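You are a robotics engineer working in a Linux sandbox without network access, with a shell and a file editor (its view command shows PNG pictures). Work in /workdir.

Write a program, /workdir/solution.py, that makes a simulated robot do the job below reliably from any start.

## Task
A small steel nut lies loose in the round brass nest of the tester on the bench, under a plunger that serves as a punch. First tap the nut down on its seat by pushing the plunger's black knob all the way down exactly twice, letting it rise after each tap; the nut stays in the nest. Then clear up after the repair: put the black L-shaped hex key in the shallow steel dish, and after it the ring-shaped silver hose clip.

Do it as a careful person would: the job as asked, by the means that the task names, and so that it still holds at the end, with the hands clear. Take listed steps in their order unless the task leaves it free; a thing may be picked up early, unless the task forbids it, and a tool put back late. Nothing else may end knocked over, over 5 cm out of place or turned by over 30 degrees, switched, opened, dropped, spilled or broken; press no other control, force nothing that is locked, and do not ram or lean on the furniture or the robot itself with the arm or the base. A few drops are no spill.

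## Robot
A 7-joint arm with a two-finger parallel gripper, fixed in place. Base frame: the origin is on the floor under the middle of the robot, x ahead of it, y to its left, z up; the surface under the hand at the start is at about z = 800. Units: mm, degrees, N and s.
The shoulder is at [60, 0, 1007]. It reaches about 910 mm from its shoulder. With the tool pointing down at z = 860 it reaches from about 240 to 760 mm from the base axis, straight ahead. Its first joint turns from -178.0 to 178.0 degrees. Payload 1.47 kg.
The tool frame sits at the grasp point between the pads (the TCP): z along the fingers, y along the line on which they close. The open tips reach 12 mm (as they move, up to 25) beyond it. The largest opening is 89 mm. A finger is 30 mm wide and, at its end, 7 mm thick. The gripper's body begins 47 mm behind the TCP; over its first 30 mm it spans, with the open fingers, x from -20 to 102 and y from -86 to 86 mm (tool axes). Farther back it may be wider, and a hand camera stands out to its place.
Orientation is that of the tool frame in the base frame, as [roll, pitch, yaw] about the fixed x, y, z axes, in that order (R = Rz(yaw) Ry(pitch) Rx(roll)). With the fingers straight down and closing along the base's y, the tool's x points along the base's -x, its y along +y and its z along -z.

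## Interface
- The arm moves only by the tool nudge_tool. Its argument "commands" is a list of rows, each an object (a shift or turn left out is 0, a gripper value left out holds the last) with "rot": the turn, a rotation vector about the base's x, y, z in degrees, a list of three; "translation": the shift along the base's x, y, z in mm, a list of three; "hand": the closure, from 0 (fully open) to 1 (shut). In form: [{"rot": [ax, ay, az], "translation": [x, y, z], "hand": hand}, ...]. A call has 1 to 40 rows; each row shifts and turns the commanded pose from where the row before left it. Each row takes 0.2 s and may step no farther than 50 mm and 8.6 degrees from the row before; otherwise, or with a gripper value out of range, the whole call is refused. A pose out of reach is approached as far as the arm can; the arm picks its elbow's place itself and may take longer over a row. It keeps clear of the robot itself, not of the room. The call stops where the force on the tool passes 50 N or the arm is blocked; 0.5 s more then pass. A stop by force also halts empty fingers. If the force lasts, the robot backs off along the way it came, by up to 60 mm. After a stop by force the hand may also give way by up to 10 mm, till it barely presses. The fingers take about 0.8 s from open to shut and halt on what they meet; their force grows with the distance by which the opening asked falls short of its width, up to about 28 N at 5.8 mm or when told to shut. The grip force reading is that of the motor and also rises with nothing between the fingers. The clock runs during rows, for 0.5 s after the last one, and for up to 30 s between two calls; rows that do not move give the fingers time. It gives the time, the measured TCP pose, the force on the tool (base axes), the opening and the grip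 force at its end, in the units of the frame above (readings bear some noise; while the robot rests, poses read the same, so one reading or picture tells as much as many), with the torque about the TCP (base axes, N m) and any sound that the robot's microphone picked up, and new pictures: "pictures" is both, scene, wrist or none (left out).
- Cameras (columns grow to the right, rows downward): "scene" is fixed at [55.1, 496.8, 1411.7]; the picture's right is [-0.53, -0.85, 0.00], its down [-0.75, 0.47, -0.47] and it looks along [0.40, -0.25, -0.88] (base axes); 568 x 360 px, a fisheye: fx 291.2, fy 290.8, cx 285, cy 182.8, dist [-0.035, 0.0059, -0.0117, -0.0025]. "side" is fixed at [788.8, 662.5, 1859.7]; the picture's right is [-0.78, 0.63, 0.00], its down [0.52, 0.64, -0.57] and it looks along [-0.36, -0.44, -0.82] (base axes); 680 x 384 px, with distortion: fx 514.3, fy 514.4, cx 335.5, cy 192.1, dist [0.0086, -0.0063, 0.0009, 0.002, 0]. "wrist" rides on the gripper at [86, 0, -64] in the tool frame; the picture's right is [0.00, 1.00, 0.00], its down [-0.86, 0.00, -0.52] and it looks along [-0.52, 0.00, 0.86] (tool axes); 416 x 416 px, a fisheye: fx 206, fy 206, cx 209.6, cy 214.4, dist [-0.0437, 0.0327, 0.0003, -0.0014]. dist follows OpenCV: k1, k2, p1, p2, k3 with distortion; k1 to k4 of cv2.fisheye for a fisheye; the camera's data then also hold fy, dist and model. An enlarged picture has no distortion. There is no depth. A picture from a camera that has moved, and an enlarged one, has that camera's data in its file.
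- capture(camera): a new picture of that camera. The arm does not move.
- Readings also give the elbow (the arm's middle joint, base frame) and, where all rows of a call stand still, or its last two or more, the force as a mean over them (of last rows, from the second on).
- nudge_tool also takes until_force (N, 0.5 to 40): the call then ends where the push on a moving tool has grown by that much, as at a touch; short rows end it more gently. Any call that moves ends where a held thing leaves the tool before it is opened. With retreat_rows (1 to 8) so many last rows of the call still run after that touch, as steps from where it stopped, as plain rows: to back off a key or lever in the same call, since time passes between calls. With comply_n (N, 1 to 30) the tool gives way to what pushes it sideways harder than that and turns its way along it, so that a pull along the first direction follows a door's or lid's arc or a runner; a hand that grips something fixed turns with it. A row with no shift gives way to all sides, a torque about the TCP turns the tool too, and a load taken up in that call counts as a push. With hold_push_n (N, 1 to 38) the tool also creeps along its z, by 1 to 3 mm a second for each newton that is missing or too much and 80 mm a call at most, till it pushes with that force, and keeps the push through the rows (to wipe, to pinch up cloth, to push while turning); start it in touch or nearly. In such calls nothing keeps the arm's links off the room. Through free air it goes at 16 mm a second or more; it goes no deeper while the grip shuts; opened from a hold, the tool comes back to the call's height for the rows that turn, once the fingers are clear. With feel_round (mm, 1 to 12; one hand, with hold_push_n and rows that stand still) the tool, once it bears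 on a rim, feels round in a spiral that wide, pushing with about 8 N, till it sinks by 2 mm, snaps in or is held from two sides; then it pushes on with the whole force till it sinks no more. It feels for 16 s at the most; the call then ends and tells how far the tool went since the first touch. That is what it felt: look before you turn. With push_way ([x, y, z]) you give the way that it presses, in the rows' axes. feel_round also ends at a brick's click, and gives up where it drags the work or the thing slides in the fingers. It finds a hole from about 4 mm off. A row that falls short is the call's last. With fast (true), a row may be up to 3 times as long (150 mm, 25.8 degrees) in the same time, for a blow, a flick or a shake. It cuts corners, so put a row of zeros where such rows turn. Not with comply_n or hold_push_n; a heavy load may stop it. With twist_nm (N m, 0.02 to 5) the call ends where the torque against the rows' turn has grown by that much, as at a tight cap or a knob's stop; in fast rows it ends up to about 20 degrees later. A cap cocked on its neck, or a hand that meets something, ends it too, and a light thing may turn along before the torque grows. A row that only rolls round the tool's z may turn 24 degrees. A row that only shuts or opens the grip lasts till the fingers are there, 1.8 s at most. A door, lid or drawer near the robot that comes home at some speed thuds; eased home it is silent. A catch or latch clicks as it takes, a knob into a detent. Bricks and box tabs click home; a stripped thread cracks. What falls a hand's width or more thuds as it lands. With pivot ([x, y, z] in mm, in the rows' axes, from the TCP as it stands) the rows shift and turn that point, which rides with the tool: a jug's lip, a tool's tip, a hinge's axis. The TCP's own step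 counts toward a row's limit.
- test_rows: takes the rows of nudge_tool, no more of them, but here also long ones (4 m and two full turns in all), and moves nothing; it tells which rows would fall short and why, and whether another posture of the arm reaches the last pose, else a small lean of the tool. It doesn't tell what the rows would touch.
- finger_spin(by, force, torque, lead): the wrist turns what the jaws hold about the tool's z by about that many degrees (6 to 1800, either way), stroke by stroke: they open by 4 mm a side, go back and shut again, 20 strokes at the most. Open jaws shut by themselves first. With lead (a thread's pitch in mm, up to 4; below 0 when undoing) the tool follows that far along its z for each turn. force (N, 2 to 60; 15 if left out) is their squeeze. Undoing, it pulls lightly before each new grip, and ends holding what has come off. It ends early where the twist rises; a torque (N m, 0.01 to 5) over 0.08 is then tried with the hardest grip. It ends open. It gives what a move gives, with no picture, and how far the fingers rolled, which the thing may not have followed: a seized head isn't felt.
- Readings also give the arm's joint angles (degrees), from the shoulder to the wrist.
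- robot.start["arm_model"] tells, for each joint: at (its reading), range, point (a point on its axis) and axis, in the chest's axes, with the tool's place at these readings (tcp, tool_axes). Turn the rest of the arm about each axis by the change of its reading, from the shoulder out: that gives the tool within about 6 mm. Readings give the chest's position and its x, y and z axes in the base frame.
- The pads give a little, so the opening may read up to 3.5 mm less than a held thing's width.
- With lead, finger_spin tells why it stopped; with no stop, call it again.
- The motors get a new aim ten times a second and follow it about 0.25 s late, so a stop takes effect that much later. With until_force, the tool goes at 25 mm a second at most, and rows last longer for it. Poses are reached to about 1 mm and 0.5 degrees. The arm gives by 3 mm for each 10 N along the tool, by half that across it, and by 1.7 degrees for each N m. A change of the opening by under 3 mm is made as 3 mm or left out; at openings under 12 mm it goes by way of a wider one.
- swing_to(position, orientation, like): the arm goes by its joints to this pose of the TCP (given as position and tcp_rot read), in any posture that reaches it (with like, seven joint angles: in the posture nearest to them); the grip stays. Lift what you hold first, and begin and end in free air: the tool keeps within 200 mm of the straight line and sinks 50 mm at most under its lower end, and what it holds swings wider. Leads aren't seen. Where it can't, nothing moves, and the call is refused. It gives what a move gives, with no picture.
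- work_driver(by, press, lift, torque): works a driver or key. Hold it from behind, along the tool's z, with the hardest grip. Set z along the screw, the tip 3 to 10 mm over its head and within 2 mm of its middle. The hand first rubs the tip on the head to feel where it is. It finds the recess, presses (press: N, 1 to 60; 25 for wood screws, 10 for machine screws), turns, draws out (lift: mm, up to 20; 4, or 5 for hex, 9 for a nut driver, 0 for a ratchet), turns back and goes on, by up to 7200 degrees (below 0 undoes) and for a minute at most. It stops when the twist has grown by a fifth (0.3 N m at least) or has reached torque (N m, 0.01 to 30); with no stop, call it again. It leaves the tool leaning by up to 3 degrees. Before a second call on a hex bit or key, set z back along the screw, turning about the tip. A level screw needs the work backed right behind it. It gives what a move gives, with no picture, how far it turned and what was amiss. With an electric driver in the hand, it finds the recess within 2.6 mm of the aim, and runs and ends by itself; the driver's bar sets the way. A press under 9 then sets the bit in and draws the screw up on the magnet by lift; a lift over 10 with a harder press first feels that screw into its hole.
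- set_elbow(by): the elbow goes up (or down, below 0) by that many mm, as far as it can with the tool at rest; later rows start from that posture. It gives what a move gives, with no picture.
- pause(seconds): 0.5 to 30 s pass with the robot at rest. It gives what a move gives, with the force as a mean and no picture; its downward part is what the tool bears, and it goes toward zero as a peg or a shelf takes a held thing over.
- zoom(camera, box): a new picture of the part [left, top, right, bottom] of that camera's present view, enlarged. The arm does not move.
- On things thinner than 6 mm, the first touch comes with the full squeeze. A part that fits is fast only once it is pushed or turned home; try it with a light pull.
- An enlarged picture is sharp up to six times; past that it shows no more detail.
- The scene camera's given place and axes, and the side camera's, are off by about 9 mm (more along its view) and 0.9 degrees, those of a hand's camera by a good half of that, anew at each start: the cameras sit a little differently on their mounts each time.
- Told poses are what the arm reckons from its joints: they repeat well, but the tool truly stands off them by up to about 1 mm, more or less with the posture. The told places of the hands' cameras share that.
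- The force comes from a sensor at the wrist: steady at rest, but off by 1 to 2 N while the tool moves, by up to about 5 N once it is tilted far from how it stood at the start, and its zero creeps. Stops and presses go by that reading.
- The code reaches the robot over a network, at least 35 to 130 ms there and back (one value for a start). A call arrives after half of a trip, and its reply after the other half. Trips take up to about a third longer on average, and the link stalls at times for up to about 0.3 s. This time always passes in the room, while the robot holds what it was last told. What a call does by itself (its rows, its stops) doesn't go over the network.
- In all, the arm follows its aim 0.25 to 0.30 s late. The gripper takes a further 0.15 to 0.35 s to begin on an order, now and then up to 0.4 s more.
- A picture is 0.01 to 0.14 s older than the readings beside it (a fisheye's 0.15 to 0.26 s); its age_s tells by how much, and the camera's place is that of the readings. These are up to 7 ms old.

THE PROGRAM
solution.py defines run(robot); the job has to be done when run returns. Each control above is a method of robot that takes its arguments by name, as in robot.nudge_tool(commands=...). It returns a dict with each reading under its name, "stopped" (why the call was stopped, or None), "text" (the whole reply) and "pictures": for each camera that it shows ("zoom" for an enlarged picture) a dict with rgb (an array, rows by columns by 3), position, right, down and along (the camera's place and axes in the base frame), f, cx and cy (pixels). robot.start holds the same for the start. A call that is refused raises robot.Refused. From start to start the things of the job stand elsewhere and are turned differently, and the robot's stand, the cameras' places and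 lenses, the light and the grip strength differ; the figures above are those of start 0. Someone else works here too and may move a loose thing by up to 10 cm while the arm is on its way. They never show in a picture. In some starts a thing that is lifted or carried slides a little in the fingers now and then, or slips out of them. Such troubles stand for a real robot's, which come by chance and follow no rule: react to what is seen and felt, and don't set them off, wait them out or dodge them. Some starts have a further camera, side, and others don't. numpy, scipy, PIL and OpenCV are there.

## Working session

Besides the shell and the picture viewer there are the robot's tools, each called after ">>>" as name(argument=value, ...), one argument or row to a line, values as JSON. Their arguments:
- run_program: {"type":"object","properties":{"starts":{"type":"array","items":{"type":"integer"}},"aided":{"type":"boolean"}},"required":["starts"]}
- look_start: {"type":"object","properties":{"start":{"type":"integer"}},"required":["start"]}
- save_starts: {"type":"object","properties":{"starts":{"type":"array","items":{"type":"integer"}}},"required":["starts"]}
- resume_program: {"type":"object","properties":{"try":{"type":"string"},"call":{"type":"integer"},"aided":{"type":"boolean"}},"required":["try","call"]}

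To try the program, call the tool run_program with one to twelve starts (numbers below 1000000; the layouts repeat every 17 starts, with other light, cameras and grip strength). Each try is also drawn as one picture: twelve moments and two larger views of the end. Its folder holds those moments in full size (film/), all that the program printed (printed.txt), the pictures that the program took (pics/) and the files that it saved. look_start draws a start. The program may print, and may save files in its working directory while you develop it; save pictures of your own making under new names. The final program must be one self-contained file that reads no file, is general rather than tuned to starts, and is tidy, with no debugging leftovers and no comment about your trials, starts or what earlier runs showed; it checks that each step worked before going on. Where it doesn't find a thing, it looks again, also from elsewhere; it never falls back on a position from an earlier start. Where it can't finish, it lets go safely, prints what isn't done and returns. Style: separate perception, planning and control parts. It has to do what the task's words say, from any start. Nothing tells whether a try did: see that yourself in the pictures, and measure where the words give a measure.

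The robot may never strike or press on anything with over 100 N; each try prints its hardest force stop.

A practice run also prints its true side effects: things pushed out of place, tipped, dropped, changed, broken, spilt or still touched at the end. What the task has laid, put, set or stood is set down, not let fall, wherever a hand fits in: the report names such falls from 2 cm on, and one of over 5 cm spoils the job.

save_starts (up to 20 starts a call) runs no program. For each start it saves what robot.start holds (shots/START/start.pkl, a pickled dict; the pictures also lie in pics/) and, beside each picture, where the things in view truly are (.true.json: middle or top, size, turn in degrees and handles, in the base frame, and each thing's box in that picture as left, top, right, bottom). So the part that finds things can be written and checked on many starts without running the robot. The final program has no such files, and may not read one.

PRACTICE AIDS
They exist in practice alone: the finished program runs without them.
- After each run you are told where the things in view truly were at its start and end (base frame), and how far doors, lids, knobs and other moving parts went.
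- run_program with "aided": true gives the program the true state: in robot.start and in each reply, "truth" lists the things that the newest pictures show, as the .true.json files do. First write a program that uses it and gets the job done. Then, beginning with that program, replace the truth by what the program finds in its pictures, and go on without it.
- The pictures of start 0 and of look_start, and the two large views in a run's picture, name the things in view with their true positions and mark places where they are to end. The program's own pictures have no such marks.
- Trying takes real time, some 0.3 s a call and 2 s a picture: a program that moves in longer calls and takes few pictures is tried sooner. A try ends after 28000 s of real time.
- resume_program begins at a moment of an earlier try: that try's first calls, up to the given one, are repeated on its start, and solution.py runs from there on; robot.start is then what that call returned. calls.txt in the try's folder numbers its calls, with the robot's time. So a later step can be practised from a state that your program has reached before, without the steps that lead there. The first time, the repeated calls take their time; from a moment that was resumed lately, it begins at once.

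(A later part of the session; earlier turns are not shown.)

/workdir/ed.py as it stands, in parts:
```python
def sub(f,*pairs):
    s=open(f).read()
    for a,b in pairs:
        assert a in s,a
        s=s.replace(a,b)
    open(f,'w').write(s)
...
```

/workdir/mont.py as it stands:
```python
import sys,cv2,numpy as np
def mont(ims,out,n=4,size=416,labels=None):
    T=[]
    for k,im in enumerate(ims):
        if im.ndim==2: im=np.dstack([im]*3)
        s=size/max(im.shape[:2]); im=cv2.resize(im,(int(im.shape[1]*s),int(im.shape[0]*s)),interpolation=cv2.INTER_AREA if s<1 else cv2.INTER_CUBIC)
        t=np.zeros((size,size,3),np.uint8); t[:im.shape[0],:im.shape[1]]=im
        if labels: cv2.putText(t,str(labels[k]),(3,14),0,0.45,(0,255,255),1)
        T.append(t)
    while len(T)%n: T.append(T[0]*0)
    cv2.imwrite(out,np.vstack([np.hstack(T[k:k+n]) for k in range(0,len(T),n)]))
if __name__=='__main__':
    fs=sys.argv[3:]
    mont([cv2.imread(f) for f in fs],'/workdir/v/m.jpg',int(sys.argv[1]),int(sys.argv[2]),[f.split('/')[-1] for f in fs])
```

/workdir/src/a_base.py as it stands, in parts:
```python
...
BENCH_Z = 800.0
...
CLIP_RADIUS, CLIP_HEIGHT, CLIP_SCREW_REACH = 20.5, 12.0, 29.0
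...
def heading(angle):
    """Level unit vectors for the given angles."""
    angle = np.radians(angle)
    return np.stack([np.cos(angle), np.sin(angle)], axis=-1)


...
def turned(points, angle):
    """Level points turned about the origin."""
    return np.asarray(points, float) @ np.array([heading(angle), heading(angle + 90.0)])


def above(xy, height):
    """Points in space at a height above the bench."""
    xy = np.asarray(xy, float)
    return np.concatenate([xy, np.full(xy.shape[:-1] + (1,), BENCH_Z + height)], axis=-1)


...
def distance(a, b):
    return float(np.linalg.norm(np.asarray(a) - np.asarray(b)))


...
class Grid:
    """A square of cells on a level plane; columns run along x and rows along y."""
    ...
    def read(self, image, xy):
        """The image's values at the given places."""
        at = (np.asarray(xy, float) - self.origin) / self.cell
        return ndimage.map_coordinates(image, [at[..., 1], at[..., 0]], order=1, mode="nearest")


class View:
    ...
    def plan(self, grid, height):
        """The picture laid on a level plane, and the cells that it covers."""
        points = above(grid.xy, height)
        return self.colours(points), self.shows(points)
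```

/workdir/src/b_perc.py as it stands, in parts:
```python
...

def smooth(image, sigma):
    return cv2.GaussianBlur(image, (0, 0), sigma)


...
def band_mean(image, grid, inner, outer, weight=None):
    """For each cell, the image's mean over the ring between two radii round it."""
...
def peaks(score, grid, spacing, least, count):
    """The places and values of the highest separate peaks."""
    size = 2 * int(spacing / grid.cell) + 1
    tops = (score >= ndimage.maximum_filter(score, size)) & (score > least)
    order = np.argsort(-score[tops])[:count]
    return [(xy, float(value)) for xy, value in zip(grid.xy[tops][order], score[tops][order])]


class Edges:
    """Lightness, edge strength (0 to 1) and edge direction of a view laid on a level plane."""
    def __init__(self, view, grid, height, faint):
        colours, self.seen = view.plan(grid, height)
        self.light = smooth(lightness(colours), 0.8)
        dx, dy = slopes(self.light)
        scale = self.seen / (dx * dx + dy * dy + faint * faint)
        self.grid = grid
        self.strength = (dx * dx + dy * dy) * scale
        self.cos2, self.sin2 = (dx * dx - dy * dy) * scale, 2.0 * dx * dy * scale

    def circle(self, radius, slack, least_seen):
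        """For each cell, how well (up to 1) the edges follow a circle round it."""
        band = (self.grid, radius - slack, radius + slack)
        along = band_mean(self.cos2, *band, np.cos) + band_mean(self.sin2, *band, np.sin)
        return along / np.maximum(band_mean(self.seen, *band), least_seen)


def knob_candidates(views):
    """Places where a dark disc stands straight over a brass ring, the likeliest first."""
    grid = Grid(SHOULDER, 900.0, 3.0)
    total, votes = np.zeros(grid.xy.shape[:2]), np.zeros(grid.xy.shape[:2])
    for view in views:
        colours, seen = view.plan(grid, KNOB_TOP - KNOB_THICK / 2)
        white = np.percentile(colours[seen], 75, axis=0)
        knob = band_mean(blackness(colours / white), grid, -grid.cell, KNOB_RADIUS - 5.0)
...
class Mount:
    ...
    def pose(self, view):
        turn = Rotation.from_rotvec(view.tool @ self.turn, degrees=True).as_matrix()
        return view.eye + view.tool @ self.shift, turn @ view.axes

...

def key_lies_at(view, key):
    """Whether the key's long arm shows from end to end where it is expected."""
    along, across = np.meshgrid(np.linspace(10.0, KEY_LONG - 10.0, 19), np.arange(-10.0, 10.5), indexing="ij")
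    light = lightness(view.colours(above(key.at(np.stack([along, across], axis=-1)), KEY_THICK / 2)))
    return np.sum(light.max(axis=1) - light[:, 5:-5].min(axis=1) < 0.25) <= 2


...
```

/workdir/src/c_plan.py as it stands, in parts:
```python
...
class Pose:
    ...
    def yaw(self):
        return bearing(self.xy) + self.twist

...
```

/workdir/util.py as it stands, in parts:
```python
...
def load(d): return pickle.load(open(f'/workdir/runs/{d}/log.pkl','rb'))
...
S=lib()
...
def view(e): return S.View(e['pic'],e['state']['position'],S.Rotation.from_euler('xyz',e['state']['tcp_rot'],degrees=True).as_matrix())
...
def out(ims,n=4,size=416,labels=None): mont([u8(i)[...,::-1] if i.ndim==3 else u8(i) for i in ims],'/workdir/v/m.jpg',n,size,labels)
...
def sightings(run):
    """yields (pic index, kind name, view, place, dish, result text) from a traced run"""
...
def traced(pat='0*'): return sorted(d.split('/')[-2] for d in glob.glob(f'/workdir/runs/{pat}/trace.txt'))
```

```bash
cd /workdir && cat src/e_job.py; cat build.sh devtrace.txt util.py sh.py sm.py; ls; ls runs 2>/dev/null | tail -30
```

```text
# ------------------------------------------------------------------------------------------------
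# The job
# ------------------------------------------------------------------------------------------------

class Tester:
    """Finds the plunger's knob and pushes it."""
    TIP_SHORT, TIP_DROP = 7.0, 30.0
    SEAT_FORCE = 13.0

    def __init__(self, arm):
        self.arm = arm
        self.knob = self.find()
        self.calibrate_camera()

    def find(self):
        if not any(self.arm.unfold(knob_search_pose(direction)) for direction in (35, 0, -35, 70, -70)):
            raise Unfinished("the arm can't unfold")
        if self.arm.width < FULL_OPENING - 3.0:
            self.arm.open_to(FULL_OPENING)
        views = []
        for directions in ((35, 0, -35), (-60, -18, 18, 60)):
            for direction in directions:
                self.arm.travel(knob_search_pose(direction))
                views.append(self.arm.look())
            for guess in knob_candidates(views):
                sighting = self.sight(guess, 180.0, 0.0)
                if sighting:
                    return sighting[1]
        raise Unfinished("the plunger's knob wasn't found")

    def sight(self, guess, rise, twist):
        """(view, knob) as seen from straight above, or None."""
        pose = knob_view_pose(guess, rise, twist)
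        if not (self.arm.reaches(arc(self.arm.pose, pose)) and self.arm.travel(pose)):
            return None
        view = self.arm.look_at(guess, 55.0)
        knob = knob_in(view, guess)
        return None if knob is None else (view, knob)

    def calibrate_camera(self):
        """Learns how the camera sits on the hand by viewing the knob with the wrist turned both ways."""
        stands = ((180.0, -50.0), (215.0, 0.0), (180.0, 50.0), (170.0, 0.0))
        sightings = list(filter(None, (self.sight(self.knob, *stand) for stand in stands)))
        if len(sightings) > 1:
            mount, knob, misfit = fit_mount(sightings)
            if misfit < 4.0:
                self.arm.mount, self.knob = mount, knob

    def push(self):
        """Pushes the knob down till it resists and lets it up; true if it went its whole travel."""
        touch = knob_pose(self.knob, self.TIP_SHORT, self.TIP_DROP)
        self.arm.travel(touch.at_height(touch.height + 17.0))
        unloaded = self.arm.upward_force
        for depth in np.arange(PLUNGER_TRAVEL - 14.0, PLUNGER_TRAVEL + 30.0, 7.0):
            moved = self.arm.follow([touch.at_height(touch.height - depth)], step=8.0)
            resists = self.arm.upward_force - unloaded > self.SEAT_FORCE or not moved
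            if resists:
                break
        travel = touch.height - self.arm.height
        self.arm.follow([touch.at_height(touch.height + 17.0)], step=10.0)
        return resists and travel > PLUNGER_TRAVEL - 12.0

    def has_risen(self):
        for short, rise in ((45.0, 75.0), (50.0, 95.0), (40.0, 65.0)):
            self.arm.travel(knob_pose(self.knob, short, rise))
            knob = knob_in(self.arm.look_at(self.knob, 55.0), self.knob)
            if knob is not None and distance(knob, self.knob) < 12.0:
                return True
        return False

    def tap(self):
        if self.arm.width > 1.0:
            self.arm.open_to(0.0)
        for _ in range(2):
            tapped = self.push()
            if not self.has_risen():
                raise Unfinished("the plunger wasn't seen to rise")
            if tapped:
                return
        raise Unfinished("the plunger didn't go all the way down")


class Clearing:
    """Finds the loose things on the bench and puts them in the dish."""
    ATTEMPTS = 20

    def __init__(self, arm, direction):
        self.arm, self.direction = arm, direction
        self.dish = self.bench = None
        self.contents = []
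        self.overview = self.survey(300.0, 56)
        self.dish = self.find(Dish)
        self.bench = Bench(self.overview, self.dish)

    def survey(self, radius, spread):
        views = []
        for pose in survey_poses(self.direction, radius, spread):
            self.arm.travel(pose)
            views.append(self.arm.look())
        return views

    def leads(self, kind, expected):
        """(place, twist) of the close looks to take for a thing, from the likeliest to a fresh search."""
        if expected is None:
            yield from ((place, 0.0) for place in likely_places(kind, self.overview, self.bench))
        else:
            for twist in (0.0, 70.0):
                yield expected, twist
                yield from ((place, twist) for place in likely_places(kind, [self.arm.look()], self.bench)[:2])
        for radius, twist in ((380.0, 0.0), (240.0, -70.0)):
            yield from ((place, twist) for place in likely_places(kind, self.survey(radius, 70), self.bench))

    def find(self, kind, expected=None):
        for place, twist in self.leads(kind, expected):
            self.arm.travel(close_view_pose(place, twist))
            thing = self.inspect(kind, place)
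            if thing and distance(thing.centre, place) > 55.0:
                self.arm.travel(close_view_pose(thing.centre, twist))
                thing = self.inspect(kind, thing.centre)
            if thing:
                return thing
        raise Unfinished(f"the {kind.NAME} wasn't found")

    def inspect(self, kind, place):
        """Takes a close look at a place, and keeps track of the dish if it should be there."""
        view = self.arm.look_at(above(place, 0.0), 140.0)
        if kind is Dish:
            return dish_sighted(view, place)
        if distance(place, self.dish.centre) < DISH_FLOOR_RADIUS:
            self.dish = dish_sighted(view, place) or self.find(Dish, self.dish.centre)
        thing = thing_sighted(kind, view, place, self.dish)
        return thing if thing and self.bench.surrounds(thing.centre) else None

    def pick_up(self, thing, grip, trusted):
        """Comes down round a thing and grips it; true if it is then between the fingers."""
        arm, hold, level = self.arm, HOLDS[type(thing)], self.dish.level_at(grip.xy)
        arm.open_to(hold.opening)
        if not (arm.to_height(TIP_REACH + 90.0) and abs(arm.touch_down(level, 3.0)) < 9.0):
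            return False
        if isinstance(thing, Key) and not trusted and not key_lies_at(arm.look(), thing):
            return False
        arm.to_height(arm.height + hold.rise)
        arm.open_to(0.0)
        if hold.fits(arm.width):
            return True
        arm.open_to(max(hold.opening, arm.width + 8.0))
        return False

    def approach(self, thing, failed):
        """Brings the hand above the best grip that it can come down on, and returns that grip."""
        for grip in grips_for(thing, self.bench, self.dish, failed):
            if self.arm.travel(grip):
                self.arm.raise_elbow()
                if self.arm.reaches(arc(grip, grip.at_height(TIP_REACH - 5.0))):
                    return grip
        raise Unfinished(f"the {thing.NAME} is out of reach")

    def carry(self, path):
        """Follows a path with a held thing, feeling its way where there is little room."""
        guard = {"until_force": 10.0} if awkwardness(path, self.arm.width, self.bench) > 25.0 else {}
        return self.arm.follow(path, **guard)

    def deliver(self, load, hold):
        """Sets a held outline down in the dish, or back where it lay if the dish isn't felt where it was."""
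        arm = self.arm
        for least in (22.0, 60.0, 100.0):
            path = carry_path(arm.pose, load, arm.width, self.bench, self.dish, self.contents, least)
            over_dish = self.carry(eased_rise(arm.pose, path[0].height) + path[1:]) and hold.fits(arm.width)
            if over_dish and arm.touch_down(DISH_FLOOR, 4.0) < 15.0:
                arm.let_go()
                return
            if not arm.holds_something():
                return
            if over_dish:
                self.carry([pose.at_height(path[-1].height) for pose in path[::-1]])
                arm.set_down()
                self.dish = self.find(Dish, self.dish.centre)
                return
        raise Unfinished("the way to the dish is blocked")

    def put_away(self, kind):
        """Picks and places a thing till it is seen to lie in the dish."""
        thing, failed, unmoved = self.find(kind), [], False
        self.bench.vacate(thing.outline(), 16.0)
        for _ in range(self.ATTEMPTS):
            if self.dish.holds(thing):
                break
            grip = self.approach(thing, failed)
            if self.pick_up(thing, grip, trusted=unmoved or self.dish.props_up(thing)):
                self.deliver(grip.in_hand(thing.outline()), HOLDS[kind])
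            else:
                failed.append(grip)
            before, thing = thing, self.find(kind, self.arm.pose.xy)
            unmoved = distance(thing.centre, before.centre) < 4.0
        if not self.dish.holds(thing):
            raise Unfinished(f"the {kind.NAME} couldn't be brought to the dish")
        self.contents.append(thing.outline())

    def check(self, kind):
        if not self.dish.holds(self.find(kind, self.dish.centre)):
            raise Unfinished(f"the {kind.NAME} is no longer in the dish")


def withdraw(arm):
    """Sets down anything still held and leaves the hand open above the bench."""
    arm.set_down()
    arm.rise()
    arm.open_to(FULL_OPENING)


def run(robot):
    arm = Arm(robot)
    to_do = ["the first tap", "the second tap", "the hex key in the dish", "the hose clip in the dish"]
    try:
        tester = Tester(arm)
        for _ in range(2):
            tester.tap()
            to_do.pop(0)
        clearing = Clearing(arm, bearing(tester.knob))
        for kind in (Key, Clip):
            clearing.put_away(kind)
            to_do.pop(0)
        to_do.append("the hex key in the dish")
        clearing.check(Key)
        print("Done: the nut is tapped twice, and the hex key and the hose clip lie in the dish.")
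    except (Unfinished, robot.Refused) as trouble:
        print(f"Not done: {', '.join(to_do)} ({trouble}).")
    finally:
        with suppress(robot.Refused):
            withdraw(arm)
#!/bin/bash
# usage: build.sh [trace]
cd /workdir
python3 - "$1" <<'P'
import glob,sys
s='\n'.join(open(f).read() for f in sorted(glob.glob('src/*.py')))
if sys.argv[1]=='trace': s+=open('devtrace.txt').read()
open('solution.py','w').write(s)
P
python3 -c "import solution" && wc -l solution.py


# ---- development trace ----
import pickle as _pk, traceback as _tb
_LOG=[];_OUT=[]
np.set_printoptions(precision=1,suppress=True,linewidth=250)
def _p(*a): _OUT.append(' '.join(str(x) for x in a))
def _f(x):
    if isinstance(x,(float,np.floating)): return '%.2f'%x
    if isinstance(x,(list,tuple)): return '['+','.join(_f(y) for y in (x if len(x)<5 else [x[0],x[len(x)//2],x[-1],len(x)]))+']'
    if hasattr(x,'__dataclass_fields__') and not isinstance(x,type): return type(x).__name__+'('+','.join(_f(getattr(x,k)) for k in x.__dataclass_fields__)+')'
    if isinstance(x,type): return x.__name__
    if isinstance(x,np.ndarray): return str(x) if x.size<8 else 'arr'
    if x is None or isinstance(x,(int,str,bool,np.bool_,np.integer)): return str(x)
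    return '_'
def _w(fn):
    def g(*a,**k):
        r=fn(*a,**k);_p('*',fn.__name__.replace('dish_sighted','sighted Dish').replace('thing_s','s'),' '.join(s for s in map(_f,a[:3]) if s!='_')[:90],'->',_f(r));return r
    return g
for _n in 'knob_candidates knob_in fit_mount dish_sighted thing_sighted likely_places key_lies_at carry_path'.split(): globals()[_n]=_w(globals()[_n])
for _c,_ns in ((Arm,'touch_down reaches holds_something'),(Tester,'push has_risen'),(Clearing,'pick_up approach carry')):
    for _n in _ns.split(): setattr(_c,_n,_w(getattr(_c,_n)))
class _R:
    def __init__(s,r): s.r=r;s.start=r.start;s.Refused=r.Refused;s.s=r.start;s.n=0
    def __getattr__(s,n):
        def g(**k):
            s.n+=1
            try: o=getattr(s.r,n)(**k)
            except s.Refused as e: _p(s.n,n,'REFUSED',e);raise
            if 'position' in o:
                s.s=o;_p(s.n,n[:5],len(k.get('commands',[])),k.get('until_force',''),'t',o['time_s'],np.array(o['position']),np.round(o['tcp_rot']),'F',np.array(o['wrist_force']),'w',o['grip_width'],np.round(o['joint angles']).astype(int),('STOP '+o['stopped'][:60]) if o['stopped'] else '',*[o[q] for q in o if 'sound' in q or 'heard' in q])
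            elif n=='test_rows': _p(s.n,n,list(o),o['text'][:200].replace('\n',' '))
            for p in (o.get('pictures') or {}).values():
                _p(s.n,n,'pic',len(_LOG));_LOG.append(dict(tag=f'{len(_LOG)} {n}',pic=p,state={q:v for q,v in s.s.items() if q!='pictures'}))
            return o
        return g
_run=run
def run(robot):
    try: _run(_R(robot))
    except Exception: print(_tb.format_exc()[-900:])
    finally: _pk.dump(_LOG,open('log.pkl','wb'));open('trace.txt','w').write('\n'.join(_OUT)+'\n')
import pickle,glob,numpy as np,cv2
from mont import mont
def load(d): return pickle.load(open(f'/workdir/runs/{d}/log.pkl','rb'))
def show(E,n=4,size=416): mont([e['pic']['rgb'][:,:,::-1] for e in E],'/workdir/v/m.jpg',n,size,[e['tag'] for e in E])
import os,types
def lib():
    m=types.ModuleType('sol'); import sys; sys.modules['sol']=m
    exec(compile('\n'.join(open(f).read() for f in sorted(glob.glob('/workdir/src/*.py'))),'sol','exec'),m.__dict__); return m
S=lib()
RUNS=[f'006_start{i}' for i in range(9)]+[f'007_start{i}' for i in range(9,17)]
def view(e): return S.View(e['pic'],e['state']['position'],S.Rotation.from_euler('xyz',e['state']['tcp_rot'],degrees=True).as_matrix())
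def u8(x): return np.clip(x,0,255).astype(np.uint8)
def out(ims,n=4,size=416,labels=None): mont([u8(i)[...,::-1] if i.ndim==3 else u8(i) for i in ims],'/workdir/v/m.jpg',n,size,labels)
def tr(e,n): return np.array(e['truth'][n]['centre'])
import re
def arr(s): return np.array([float(x) for x in s.split()])
def sightings(run):
    """yields (pic index, kind name, view, place, dish, result text) from a traced run"""
    L=load(run);m=S.Mount();dish=None
    for l in open(f'/workdir/runs/{run}/trace.txt'):
        r=l.split('->')[-1].strip();p=re.match(r'\d+ \w+ pic (\d+)',l)
        if p: pic=int(p[1])
        elif l.startswith('* fit_mount'): m=S.Mount(*map(arr,re.findall(r'\[([-\d. ]+)\]',r)[:2]))
        elif l.startswith('* sighted'):
            k=l.split()[2];place=arr(re.search(r'\[([-\d. ]+)\]',l)[1])
            if k=='Dish' and r!='None': dish=S.Dish(arr(re.search(r'\[([-\d. ]+)\]',r)[1]),1)
            if 'zoom' in L[pic]['tag']: yield pic,k,m.corrected(view(L[pic])),place,dish,r
def traced(pat='0*'): return sorted(d.split('/')[-2] for d in glob.glob(f'/workdir/runs/{pat}/trace.txt'))
from util import *
import sys
E=[]
for a in sys.argv[1:]:
    r,ix=a.split(':');L=load(r)
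    for i in ix.split(','): e=dict(L[int(i)]);e['tag']=r+' '+i;E.append(e)
show(E,min(4,len(E)),416)
import sys,re,glob
for pat in sys.argv[1:]:
  for d in sorted(glob.glob(f'/workdir/runs/{pat}')):
    o=[];pic='';sc=''
    for l in open(d+'/trace.txt'):
        l=l.strip();r=l.split('->')[-1].strip()
        m=re.match(r'\d+ \w+ pic (\d+)',l)
        if m: pic=m[1]
        elif l.startswith('* fit_mount'): o.append('cal'+re.sub(r'\s+',' ',r[r.index('),')+2:]))
        elif l.startswith('* push') or l.startswith('* has_risen'): o.append(l[2]+r[0])
        elif l.startswith('* sighted'):
            k=l.split()[2][0];s='-' if r=='None' else r.split(',')[-1][2:-1]
            if k!='D' or s<'65': o.append(f'{k}{s}'+(f'#{pic}' if s<'70' else ''))
        elif l.startswith('* key_lies_at') and r=='False': o.append(f'notthere#{pic}')
        elif l.startswith('* dish_stands') and r=='False': o.append(f'NODISH#{pic}')
        elif l.startswith('* reaches') and r=='False': o.append('NOREACH')
        elif l.startswith('* touch_down'): o.append(('v' if l.split()[2]=='0.00' else 'V')+'%d'%round(float(r)))
        elif l.startswith('* pick_up'): o.append('pick'+(w if r=='True' else 'FAIL'))
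        elif 'REFUSED' in l: o.append(l[:100])
        elif 'STOP' in l and 'changed by' not in l:
            z=re.search(r'\[([^\]]*)\]',l)[1].split()
            o.append(('SLIP' if 'held thing' in l else 'STOP:'+l.split('STOP')[1][16:])+f'@{l.split()[0]}z{float(z[2])-825:.0f}')
        m=re.search(r' w ([\d.]+)',l)
        if m: w=m[1]
    print(d.split('/')[-1],' '.join(o))
build.sh
collect.py
collect2.py
devtrace.txt
ed.py
ev1.py
ev2.py
ev3.py
ev4.py
ev5.py
ev6.py
ev7.py
head.py
mont.py
pics
runs
sh.py
shots
sm.py
solution.py
src
start0
util.py
v
007_start10
007_start11
007_start12
007_start13
007_start14
007_start15
007_start16
007_start9
008_start17
008_start20
008_start22
009_start18
009_start19
009_start21
009_start23
009_start24
009_start26
009_start27
009_start29
009_start30
010_start25
010_start27
010_start28
010_start31
010_start32
010_start33
010_start34
010_start37
010_start41
010_start44
```

```bash
cd /workdir && python3 sm.py '009*' '010*'; python3 sh.py 010_start31:22,23,24,26,28,35,42; grep -n "pic 2[0-9]" -B3 -A3 runs/010_start31/trace.txt | cut -c1-220 | sed -n 1,90p
```

```text
009_start18 cal[ 659.3 389.7 1086.2],0.31] pT hT pT hT K91 v1 notthere#17 pickFAIL K94 K91 v1 pick6.4 SLIP@78z22 K92 v1 pick6.4 SLIP@92z22 K89 v1 pick6.4 V1 K90 C82 v-4 pick41.6 V1 C-#29 C67#31 K89
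009_start19 cal[ 622.1 352.4 1085.6],0.26] pT hT pT hT K84 v0 pick5.9 V1 K91 C68#20 v-5 pick40.0 SLIP@85z22 C70 v-5 pick42.0 SLIP@99z29 C75 v-5 pick40.0 V-1 C-#24 C64#26 K84
009_start21 cal[ 641.6 -291.4 1085.6],0.35] pT hT pT hT K89 v0 pick6.1 V0 K79 C70 v-4 pick48.7 V0 C61#22 K87
009_start23 cal[ 657.2 318.5 1085.7],0.25] pT hT pT hT K89 v0 pick5.9 V0 K85 C76 v-5 pick41.9 V4 C76 K77
009_start24 cal[ 641.2 -293. 1085.9],0.46] pT hT pT hT K93 v1 pick6.5 V0 K85 C87 v-4 pick41.6 NODISH#21 v0 C-#23 C88 v-4 pick42.1 NODISH#26 v-1 C-#28 C87 v-5 pick41.6 NODISH#31 v-1 C-#33 C87 v-5 pick41.3 NODISH#36 v0 C-#38 C87 v-4 pick41.6 NODISH#41 v0 C-#43 C87 v-5 pick41.3 NODISH#46 v0 C-#48 C89 v-4 pick42.1 NODISH#51 v-1 C-#53 C86 v-4 pick41.6 NODISH#56 v-1 C-#58 C86 v-5 pick41.6 NODISH#61 v0 C-#63 C86 v-4 pick41.6 NODISH#66 v0 C-#68 C85 v-4 pick41.3 NODISH#71 v0 C-#73 C86 v-4 pick41.6 NODISH#76 v-1 C-#78 C84 v-4 pick41.6 NODISH#81 v0 C-#83 C84 v-4 pick41.3 V0 C70 K86
009_start26 cal[ 656.9 319. 1086. ],0.36] pT hT pT hT K93 v0 pick6.5 SLIP@68z58 K91 V0 notthere#19 pickFAIL K87 V-1 pick6.5 NODISH#22 v13 K80 K94 V0 pick6.5 NODISH#27 v13 K79 K95 V-1 pick6.0 V-1 K94 C80 v-5 pick41.5 NODISH#35 v-1 C-#37 C81 v-5 pick42.0 NODISH#40 v-1 C-#42 C80 v-5 pick41.3 NODISH#45 v-1 C-#47 C81 v-5 pick40.1 NODISH#50 v-1 C-#52 C81 v-5 pick41.3 V-1 C79 K94
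009_start27 cal[ 658.9 318.1 1086.1],0.16] pT hT pT hT K93 v0 notthere#17 pickFAIL K94 K94 v0 pick6.4 SLIP@79z22 K93 v0 pick6.4 SLIP@94z22 K94 v0 pick6.0 SLIP@109z22 K94 K93 v0 pick6.4 SLIP@128z35 V21 K-#29 K-#31 K-#32 K63#40 K-#41 K74 K-#43 K-#44 K-#51
009_start29 cal[ 659.2 318.3 1086.2],0.29] pT hT pT hT K92 v0 pick5.9 V0 K94 C73 v-5 pick40.0 V0 C76 K93
009_start30 cal[ 658.4 318.9 1085.7],0.18] pT hT pT hT K92 v0 notthere#17 pickFAIL K95 K92 v0 pick5.9 V0 K94 C84 v-5 pick40.5 V-1 C57#25 K88
010_start25 cal[ 727.3 319.3 1085.9],0.23] pT hT pT hT K89 v0 notthere#17 pickFAIL K91 K88 v0 pick6.1 V0 K82 C67#22 v-5 pick40.3 V-1 C64#23 K76
010_start27 cal[ 659. 318. 1086.2],0.19] pT hT pT hT K93 v0 pick6.0 V0 K89 C70 v-5 pick41.2 V0 C81 K86
010_start28 cal[ 642.4 -190.9 1085.7],0.46] pT hT pT hT K91 v1 pick5.9 V1 K92 C99 v-4 pick42.0 V0 C73 K81
010_start31 cal[ 694.1 353.3 1086.1],0.35] pT hT pT hT K93 v0 pick5.9 SLIP@67z23 K94 v0 pick5.9 SLIP@81z58 K94 v0 pick5.9 V0 K88 C77 v-5 pick42.0 SLIP@111z58 C-#24 C-#26 C-#28 C-#35 C-#42
010_start32 cal[ 693.1 353.7 1085.8],0.20] pT hT pT hT K87 v0 pick6.0 V0 K83 C86 v-5 pick41.6 V4 C73 K79
010_start33 cal[ 658.2 318.3 1085.9],0.30] pT hT pT hT K90 v0 pick5.7 V0 K85 C76 v-5 pick39.9 V0 C83 K88
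010_start34 cal[ 728.6 318.3 1086.1],0.53] pT hT pT hT K86 v0 pick6.5 V0 K80 C76 v-5 pick41.6 V0 C62#20 K87
010_start37 cal[ 689.7 -240.2 1086.5],0.68] pT hT pT hT K91 v0 notthere#17 pickFAIL K93 K92 v0 pick6.0 V0 K85 C78 v-5 pick41.2 V-1 C85 K85
010_start41 cal[ 639.6 -291.4 1086. ],0.51] pT hT pT hT K89 v0 pick6.4 SLIP@65z21 K95 K90 v0 pick6.4 SLIP@81z34 K88 v0 pick6.4 SLIP@95z58 K67#23 K71 V0 pick4.8 V0 K84 C97 v-4 pick41.2 V-1 C69#27 K89
010_start44 cal[ 657.9 319.4 1086.3],0.20] pT hT pT hT K92 v0 pick6.0 V0 K85 C77 v-4 pick40.0 V0 C86 K81
121-* holds_something  -> False
122-83 nudge 9  t 136.9 [ 362.2  252.8 1075.1] [180.   0. -26.] F [0. 0. 0.] w 0.0 [ 33 -16   6 116   2  80  64] 
123-84 nudge 11  t 139.8 [ 312.6  211.6 1074.8] [-180.   -0.   40.] F [0.1 0.  0. ] w 0.0 [ 44 -29  -4 127  -2  82   2] 
124:85 zoom pic 20
125-* sighted Key [362.4 252.9] -> Key([428.1 277.7],188.61,-1,0.94)
126-86 nudge 21  t 146.7 [ 388.1  272.7 1075.3] [-180.   -0. -171.] F [-0.1 -0.1  0.2] w 0.0 [  67  -11  -24  110   -5   81 -145] 
127-87 set_e 0  t 147.7 [ 388.   272.6 1075.3] [-180.   -0. -171.] F [-0.2  0.   0.2] w 0.0 [  67  -11  -24  110   -5   81 -145] 
--
132-90 nudge 6  t 151.2 [388.2 272.2 914.7] [-180.   -0. -171.] F [0.1 0.  0.3] w 28.0 [  65   -5  -25  131   -2   54 -147] 
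133-91 nudge 19 3.0 t 156.1 [387.6 272.6 825.3] [-180.   -0. -171.] F [0.1 0.1 0.2] w 28.0 [  63    6  -24  137    4   38 -152] STOP stopped in row 14: the force on the tool changed by as much 
134-* touch_down 0.00 3.00 -> 0.30
135:92 capture pic 21
136-* key_lies_at Key([428.1 277.7],188.61,-1,0.94) -> True
137-93 nudge 3  t 157.6 [387.8 272.9 825.2] [-180.   -0. -171.] F [-1.3 -1.4  4.7] w 28.0 [  63    6  -23  137    4   38 -152] 
138-94 nudge 1  t 159.1 [388.3 272.6 825.3] [ 180.    0. -171.] F [ 0.5 -1.2  4.7] w 5.9 [  63    6  -24  137    4   38 -152] 
--
145-97 nudge 1  t 168.4 [233.5 288.3 839.4] [-180.    0.  149.] F [-0.1 -0.1  0.8] w 17.9 [ 67 -13  -8 154  -3  39 -88] 
146-98 nudge 10  t 171.1 [ 233.6  287.8 1074.9] [-180.    0.  149.] F [ 0.1 -0.2  0.1] w 17.9 [ 65 -28  -5 125  -2  82 -88] 
147-99 nudge 14  t 174.7 [ 199.7  232.6 1074.9] [180.  -0.  59.] F [ 0.1 -0.2  0.1] w 17.9 [ 44 -42  10 134   6  87  -8] 
148:100 zoom pic 22
149-* sighted Dish [233.5 288.3] -> Dish([236.5 303.3],0.73)
150-* sighted Key [233.5 288.3] -> Key([269.4 267.8],149.00,-1,0.88)
151-* likely_places Clip [_,_,_,5] -> [[358.  201.6],[163.9 326.6]]
152-101 nudge 6  t 179.5 [ 304.   164.9 1075.4] [180.  -0.  34.] F [0.1 0.  0. ] w 17.9 [ 33 -36   1 131   0  85   0] 
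153:102 zoom pic 23
154-* sighted Clip [358.  201.6] -> Clip([360.8 198.8],240.00,0.77)
155-103 nudge 6  t 182.8 [ 360.4  199.  1074.6] [180.   0.  60.] F [ 0.1 -0.1  0.1] w 17.9 [ 38 -23  -4 122  -2  81 -25] 
156-104 set_e 0  t 183.8 [ 360.3  198.9 1074.7] [180.   0.  60.] F [ 0.  -0.1  0.1] w 17.9 [ 38 -23  -4 122  -2  81 -25] 
--
171-* holds_something  -> False
172-113 nudge 9  t 203.8 [ 299.5  265.8 1074.8] [180.   0.  60.] F [0.1 0.  0. ] w 0.0 [ 42 -24   5 122   2  81 -14] 
173-114 nudge 4  t 205.3 [ 256.3  217.7 1074.3] [180.   0.  48.] F [ 0.1 -0.1  0.2] w 0.0 [ 40 -36   6 131   4  85  -4] 
174:115 zoom pic 24
175-* sighted Clip [300.  265.7] -> None
176:116 capture pic 25
177-* likely_places Clip [_] -> []
178-117 nudge 11  t 209.1 [ 304.3  257.  1075.1] [-180.    0.  116.] F [ 0.  -0.2  0. ] w 0.0 [ 55 -24  -7 122  -3  82 -67] 
179:118 zoom pic 26
180-* sighted Clip [300.  265.7] -> None
181:119 capture pic 27
182-* likely_places Clip [_] -> [[331.4 221.4]]
183-120 nudge 4  t 211.5 [ 334.8  212.4 1074.7] [-180.    0.  108.] F [ 0.2 -0.2  0.1] w 0.0 [ 51 -26 -10 124  -4  82 -66] 
184:121 zoom pic 28
185-* sighted Clip [331.4 221.4] -> None
186-122 nudge 21  t 216.9 [ 346.8 -248.9 1210. ] [-180.    0.  -41.] F [ 0.1 -0.1  0. ] w 0.0 [  5 -16 -36  89 -10 104  10] 
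187:123 capture pic 29
188-124 nudge 7  t 219.2 [ 430.   -84.6 1210.2] [180.  -0. -13.] F [ 0.2 -0.2  0. ] w 0.0 [ 15 -14 -22  90  -6 103   6] 
189-125 capture pic 30
190-126 nudge 7  t 221.4 [ 426.1   99.3 1209.8] [180.   0.  15.] F [ 0.2 -0.3 -0.1] w 0.0 [ 26 -13  -8  90  -2 103   2] 
```

View /workdir/v/m.jpg

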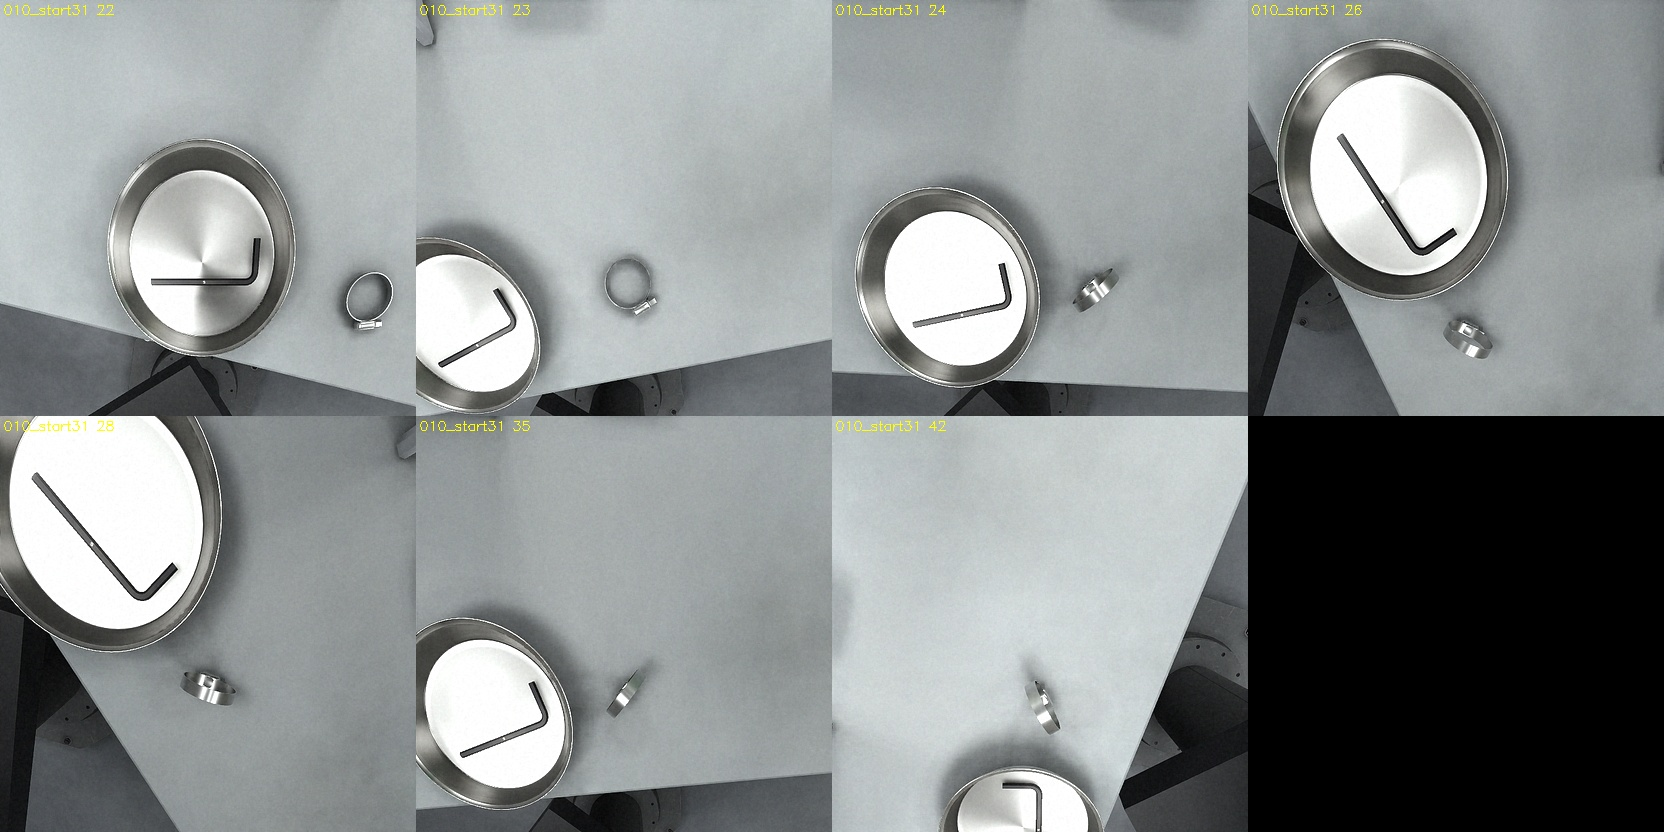

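```bash
cd /workdir && cat ed.py && cp -r src src_v10 && python3 - <<'P'
from ed import *
sub('src/b_perc.py',
('''def smooth(image, sigma):''','''class StandingClip(Clip):
    """A clip that stands on its edge, with its axis toward yaw."""
    SURE = 0.6

    def outline(self):
        sides = [[x, y] for x in (-CLIP_HEIGHT / 2, CLIP_HEIGHT / 2) for y in np.linspace(-1.0, 1.0, 7) * CLIP_RADIUS]
        return self.centre + turned(sides, self.yaw)


def smooth(image, sigma):'''),
('''        self.grid = grid
        self.strength''','''        self.grid, self.eye, self.z = grid, view.eye, BENCH_Z + height
        self.strength'''),
('''        return along / np.maximum(band_mean(self.seen, *band), least_seen)
''','''        return along / np.maximum(band_mean(self.seen, *band), least_seen)

    def along(self, curves):
        """For each point of curves in space, how well (-1 to 1) the edge seen there follows its curve."""
        rays = curves - self.eye
        xy = self.eye[:2] + rays[..., :2] * (self.z - self.eye[2]) / rays[..., 2:]
        dx, dy = np.moveaxis(np.gradient(xy, axis=-2), -1, 0)
        twice = 2.0 * np.arctan2(dx, -dy)
        return self.grid.read(self.cos2, xy) * np.cos(twice) + self.grid.read(self.sin2, xy) * np.sin(twice)
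'''),
('''def key_lies_at(view, key):''','''def standing_clips_in(view, grid, level=0.0):
    """Poses of a ring that stands on its edge, from its two rims, whose edges must end where it does."""
    edges = Edges(view, grid, level + CLIP_SCREW_REACH, 0.02)
    round_rim = CLIP_RADIUS * heading(np.arange(-87.5, 270.0, 5.0))
    past_rim = np.array([[[end * (CLIP_RADIUS + gap), 0.0] for gap in (5.0, 8.0, 11.0, 14.0)] for end in (1, -1)])

    def fit(centres, yaw, rise=0.0, tilt=0.0):
        axes = Rotation.from_euler("yz", [tilt, yaw], degrees=True).as_matrix().T
        middles = above(centres, level + CLIP_SCREW_REACH + rise)[:, None]
        toward_eye = axes[0] * np.copysign(CLIP_HEIGHT / 2, (view.eye - middles[0, 0]) @ axes[0])
        near, far = (edges.along(middles + side + round_rim @ axes[1:]) for side in (toward_eye, -toward_eye))
        upper = round_rim[:, 1] > 0.0
        arcs = np.array([near[:, upper], far[:, upper], near[:, ~upper]]).mean(axis=-1)
        past = [edges.along(middles[:, None] + side + past_rim @ axes[1:]) for side in (toward_eye, -toward_eye)]
        return (arcs.mean(axis=0) + arcs.min(axis=0)) / 2 - np.maximum(past, 0.0).mean(axis=(0, 2, 3))

    compact = (band_mean(edges.strength, grid, -1.0, CLIP_RADIUS)
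               - band_mean(edges.strength, grid, CLIP_RADIUS + 5.0, CLIP_RADIUS + 15.0))
    clips, yaws = [], np.arange(0.0, 180.0, 7.5)
    for place, _ in peaks(compact, grid, 12.0, 0.05, 8):
        centres = Grid(place, 10.5, 1.5).xy.reshape(-1, 2)
        turn, shift = divmod(np.argmax([fit(centres, yaw) for yaw in yaws]), len(centres))
        simplex = [*centres[shift], yaws[turn], 0.0, 0.0] + np.vstack([np.zeros(5), np.diag([1.0, 1.0, 3.0, -4.0, 4.0])])
        best = optimize.minimize(lambda pose: -fit(pose[None, :2], *pose[2:])[0], simplex[0], method="Nelder-Mead",
                                 options={"initial_simplex": simplex, "xatol": 0.1, "fatol": 1e-3})
        clips.append(StandingClip(best.x[:2], best.x[2], -best.fun))
        object.__setattr__(clips[-1],'dbg',best.x[3:])
    return sorted(clips, key=lambda clip: -clip.score)


def key_lies_at(view, key):'''))
P
cat > ev8.py <<'P'
from util import *
import sys,time
from multiprocessing import Pool
np.set_printoptions(precision=1,suppress=True)
def f(run):
    o=[]
    for pic,k,v,place,dish,r in sightings(run):
        if dish is None: continue
        t=time.time()
        a=[c for c in S.standing_clips_in(v,S.Grid(place,140,0.7)) if S.distance(c.centre,dish.centre)>62]
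        b=[c for c in S.standing_clips_in(v,S.Grid(dish.centre,120,0.7),14.) if S.distance(c.centre,dish.centre)<62]
        for n,x in (('bench',a),('dish',b)):
            if x: o.append((x[0].score,run,pic,n,x[0].centre,x[0].yaw,getattr(x[0],'dbg',0),time.time()-t))
    return o
if __name__=='__main__':
    R=sum(Pool(8).map(f,traced(sys.argv[1])),[])
    R.sort(key=lambda r:-r[0]);print(len(R))
    for r in R[:int(sys.argv[2])]: print('%.2f'%r[0],*r[1:5],round(r[5]),r[6],'%.1f'%r[7])
P
nproc; OMP_NUM_THREADS=1 python3 ev8.py '010*' 16; grep -h -A12 -i clip start0/pics/*true* shots/0/pics/*scene*true* 2>/dev/null | tr -d ' \n' | cut -c1-500
```

```text
def sub(f,*pairs):
    s=open(f).read()
    for a,b in pairs:
        assert a in s,a
        s=s.replace(a,b)
    open(f,'w').write(s)
def between(f,a,b,new):
    s=open(f).read();i=s.index(a);j=s.index(b,i) if b else len(s)
    open(f,'w').write(s[:i]+new+s[j:])
2
182
0.70 010_start28 16 bench [ 294.6 -307.8] 50 [-14.3 -42.7] 10.6
0.69 010_start31 26 bench [296.1 335.7] 29 [-4.4 -3.8] 21.0
0.67 010_start31 15 bench [349.7 204.8] 125 [-12.3 -26.3] 19.9
0.67 010_start41 24 bench [368.3 119. ] 174 [-1.2  1. ] 3.9
0.67 010_start41 24 bench [368.3 119. ] 174 [-1.2  1. ] 3.8
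0.66 010_start25 23 bench [166.8 461.4] 115 [-39.7  -7. ] 19.9
0.66 010_start25 23 bench [166.8 461.4] 115 [-39.7  -7. ] 14.0
0.64 010_start31 28 bench [297.9 331.2] 23 [-10.3   0.3] 10.6
0.62 010_start27 18 bench [ 39.2 397.6] 157 [-3.4 -2.9] 15.7
0.62 010_start27 18 bench [ 39.2 397.6] 157 [-3.4 -2.9] 20.2
0.62 010_start33 20 bench [303.8 220.2] 168 [6.9 6.1] 22.2
0.62 010_start33 20 bench [303.8 220.2] 168 [6.9 6.1] 18.6
0.61 010_start31 18 bench [365.9 192.4] 140 [-4.2 11.2] 11.0
0.61 010_start31 22 bench [344.3 204.8] 136 [ -3.2 -23.4] 23.1
0.61 010_start31 22 bench [344.3 204.8] 136 [ -3.2 -23.4] 20.3
0.60 010_start41 23 bench [367.9 115.2] 167 [-0.4  3.8] 4.2
{"time_s":0.0,"things":[{"name":"testerplunger","centre":[728.0,318.0,1006.0],"handles":[[728.0,318.0,1088.0]],"moves":"slides","axis":[0.0,0.0,-1.0],"now":-0.0,"shut_open":[0.0,62.0],"box":[186,0,223,60]},{"name":"hexkey","centre":[420.0,279.0,802.0],"size":[95.0,36.0,5.0],"yaw":175.0,"tilt":0,"foot_top_z":[800.0,805.0],"handles":[[431.0,293.0,802.0]],"box":[266,132,296,160]},{"name":"steelpartsdish","centre":[235.0,340.0,821.0],"size":[150.0,146.0,42.0],"yaw":-148.0,"tilt":0,"foot_top_z":[800.
```

```bash
cd /workdir && python3 - <<'P'
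from util import *
import json
print([t for t in json.load(open(glob.glob('shots/0/pics/*scene*true*')[0]))['things'] if 'clip' in t['name']])
ims=[]
for pic,k,v,place,dish,r in sightings('010_start31'):
    if pic>=24 and k=='Clip':
        g=S.Grid((332,226),35,0.17)
        im,_=v.plan(g,29);ims.append(im);print(pic,v.eye)
out(ims,3,412)
P
uptime
```

```text
[{'name': 'hose clip', 'centre': [459.0, 158.0, 806.0], 'size': [42.0, 49.0, 12.0], 'yaw': -100.0, 'tilt': 0, 'foot_top_z': [800.0, 812.0], 'box': [302, 108, 320, 123]}]
24 [ 315.51499176  280.38483319 1136.70401745]
26 [ 267.5257085   335.48638418 1137.59598894]
28 [ 309.89646014  295.39239854 1137.3       ]
35 [ 347.7054837   236.32795504 1137.6       ]
42 [ 405.91036949  184.05841844 1137.7994796 ]
 01:26:12 up  1:43,  0 users,  load average: 5.34, 4.81, 2.41
```

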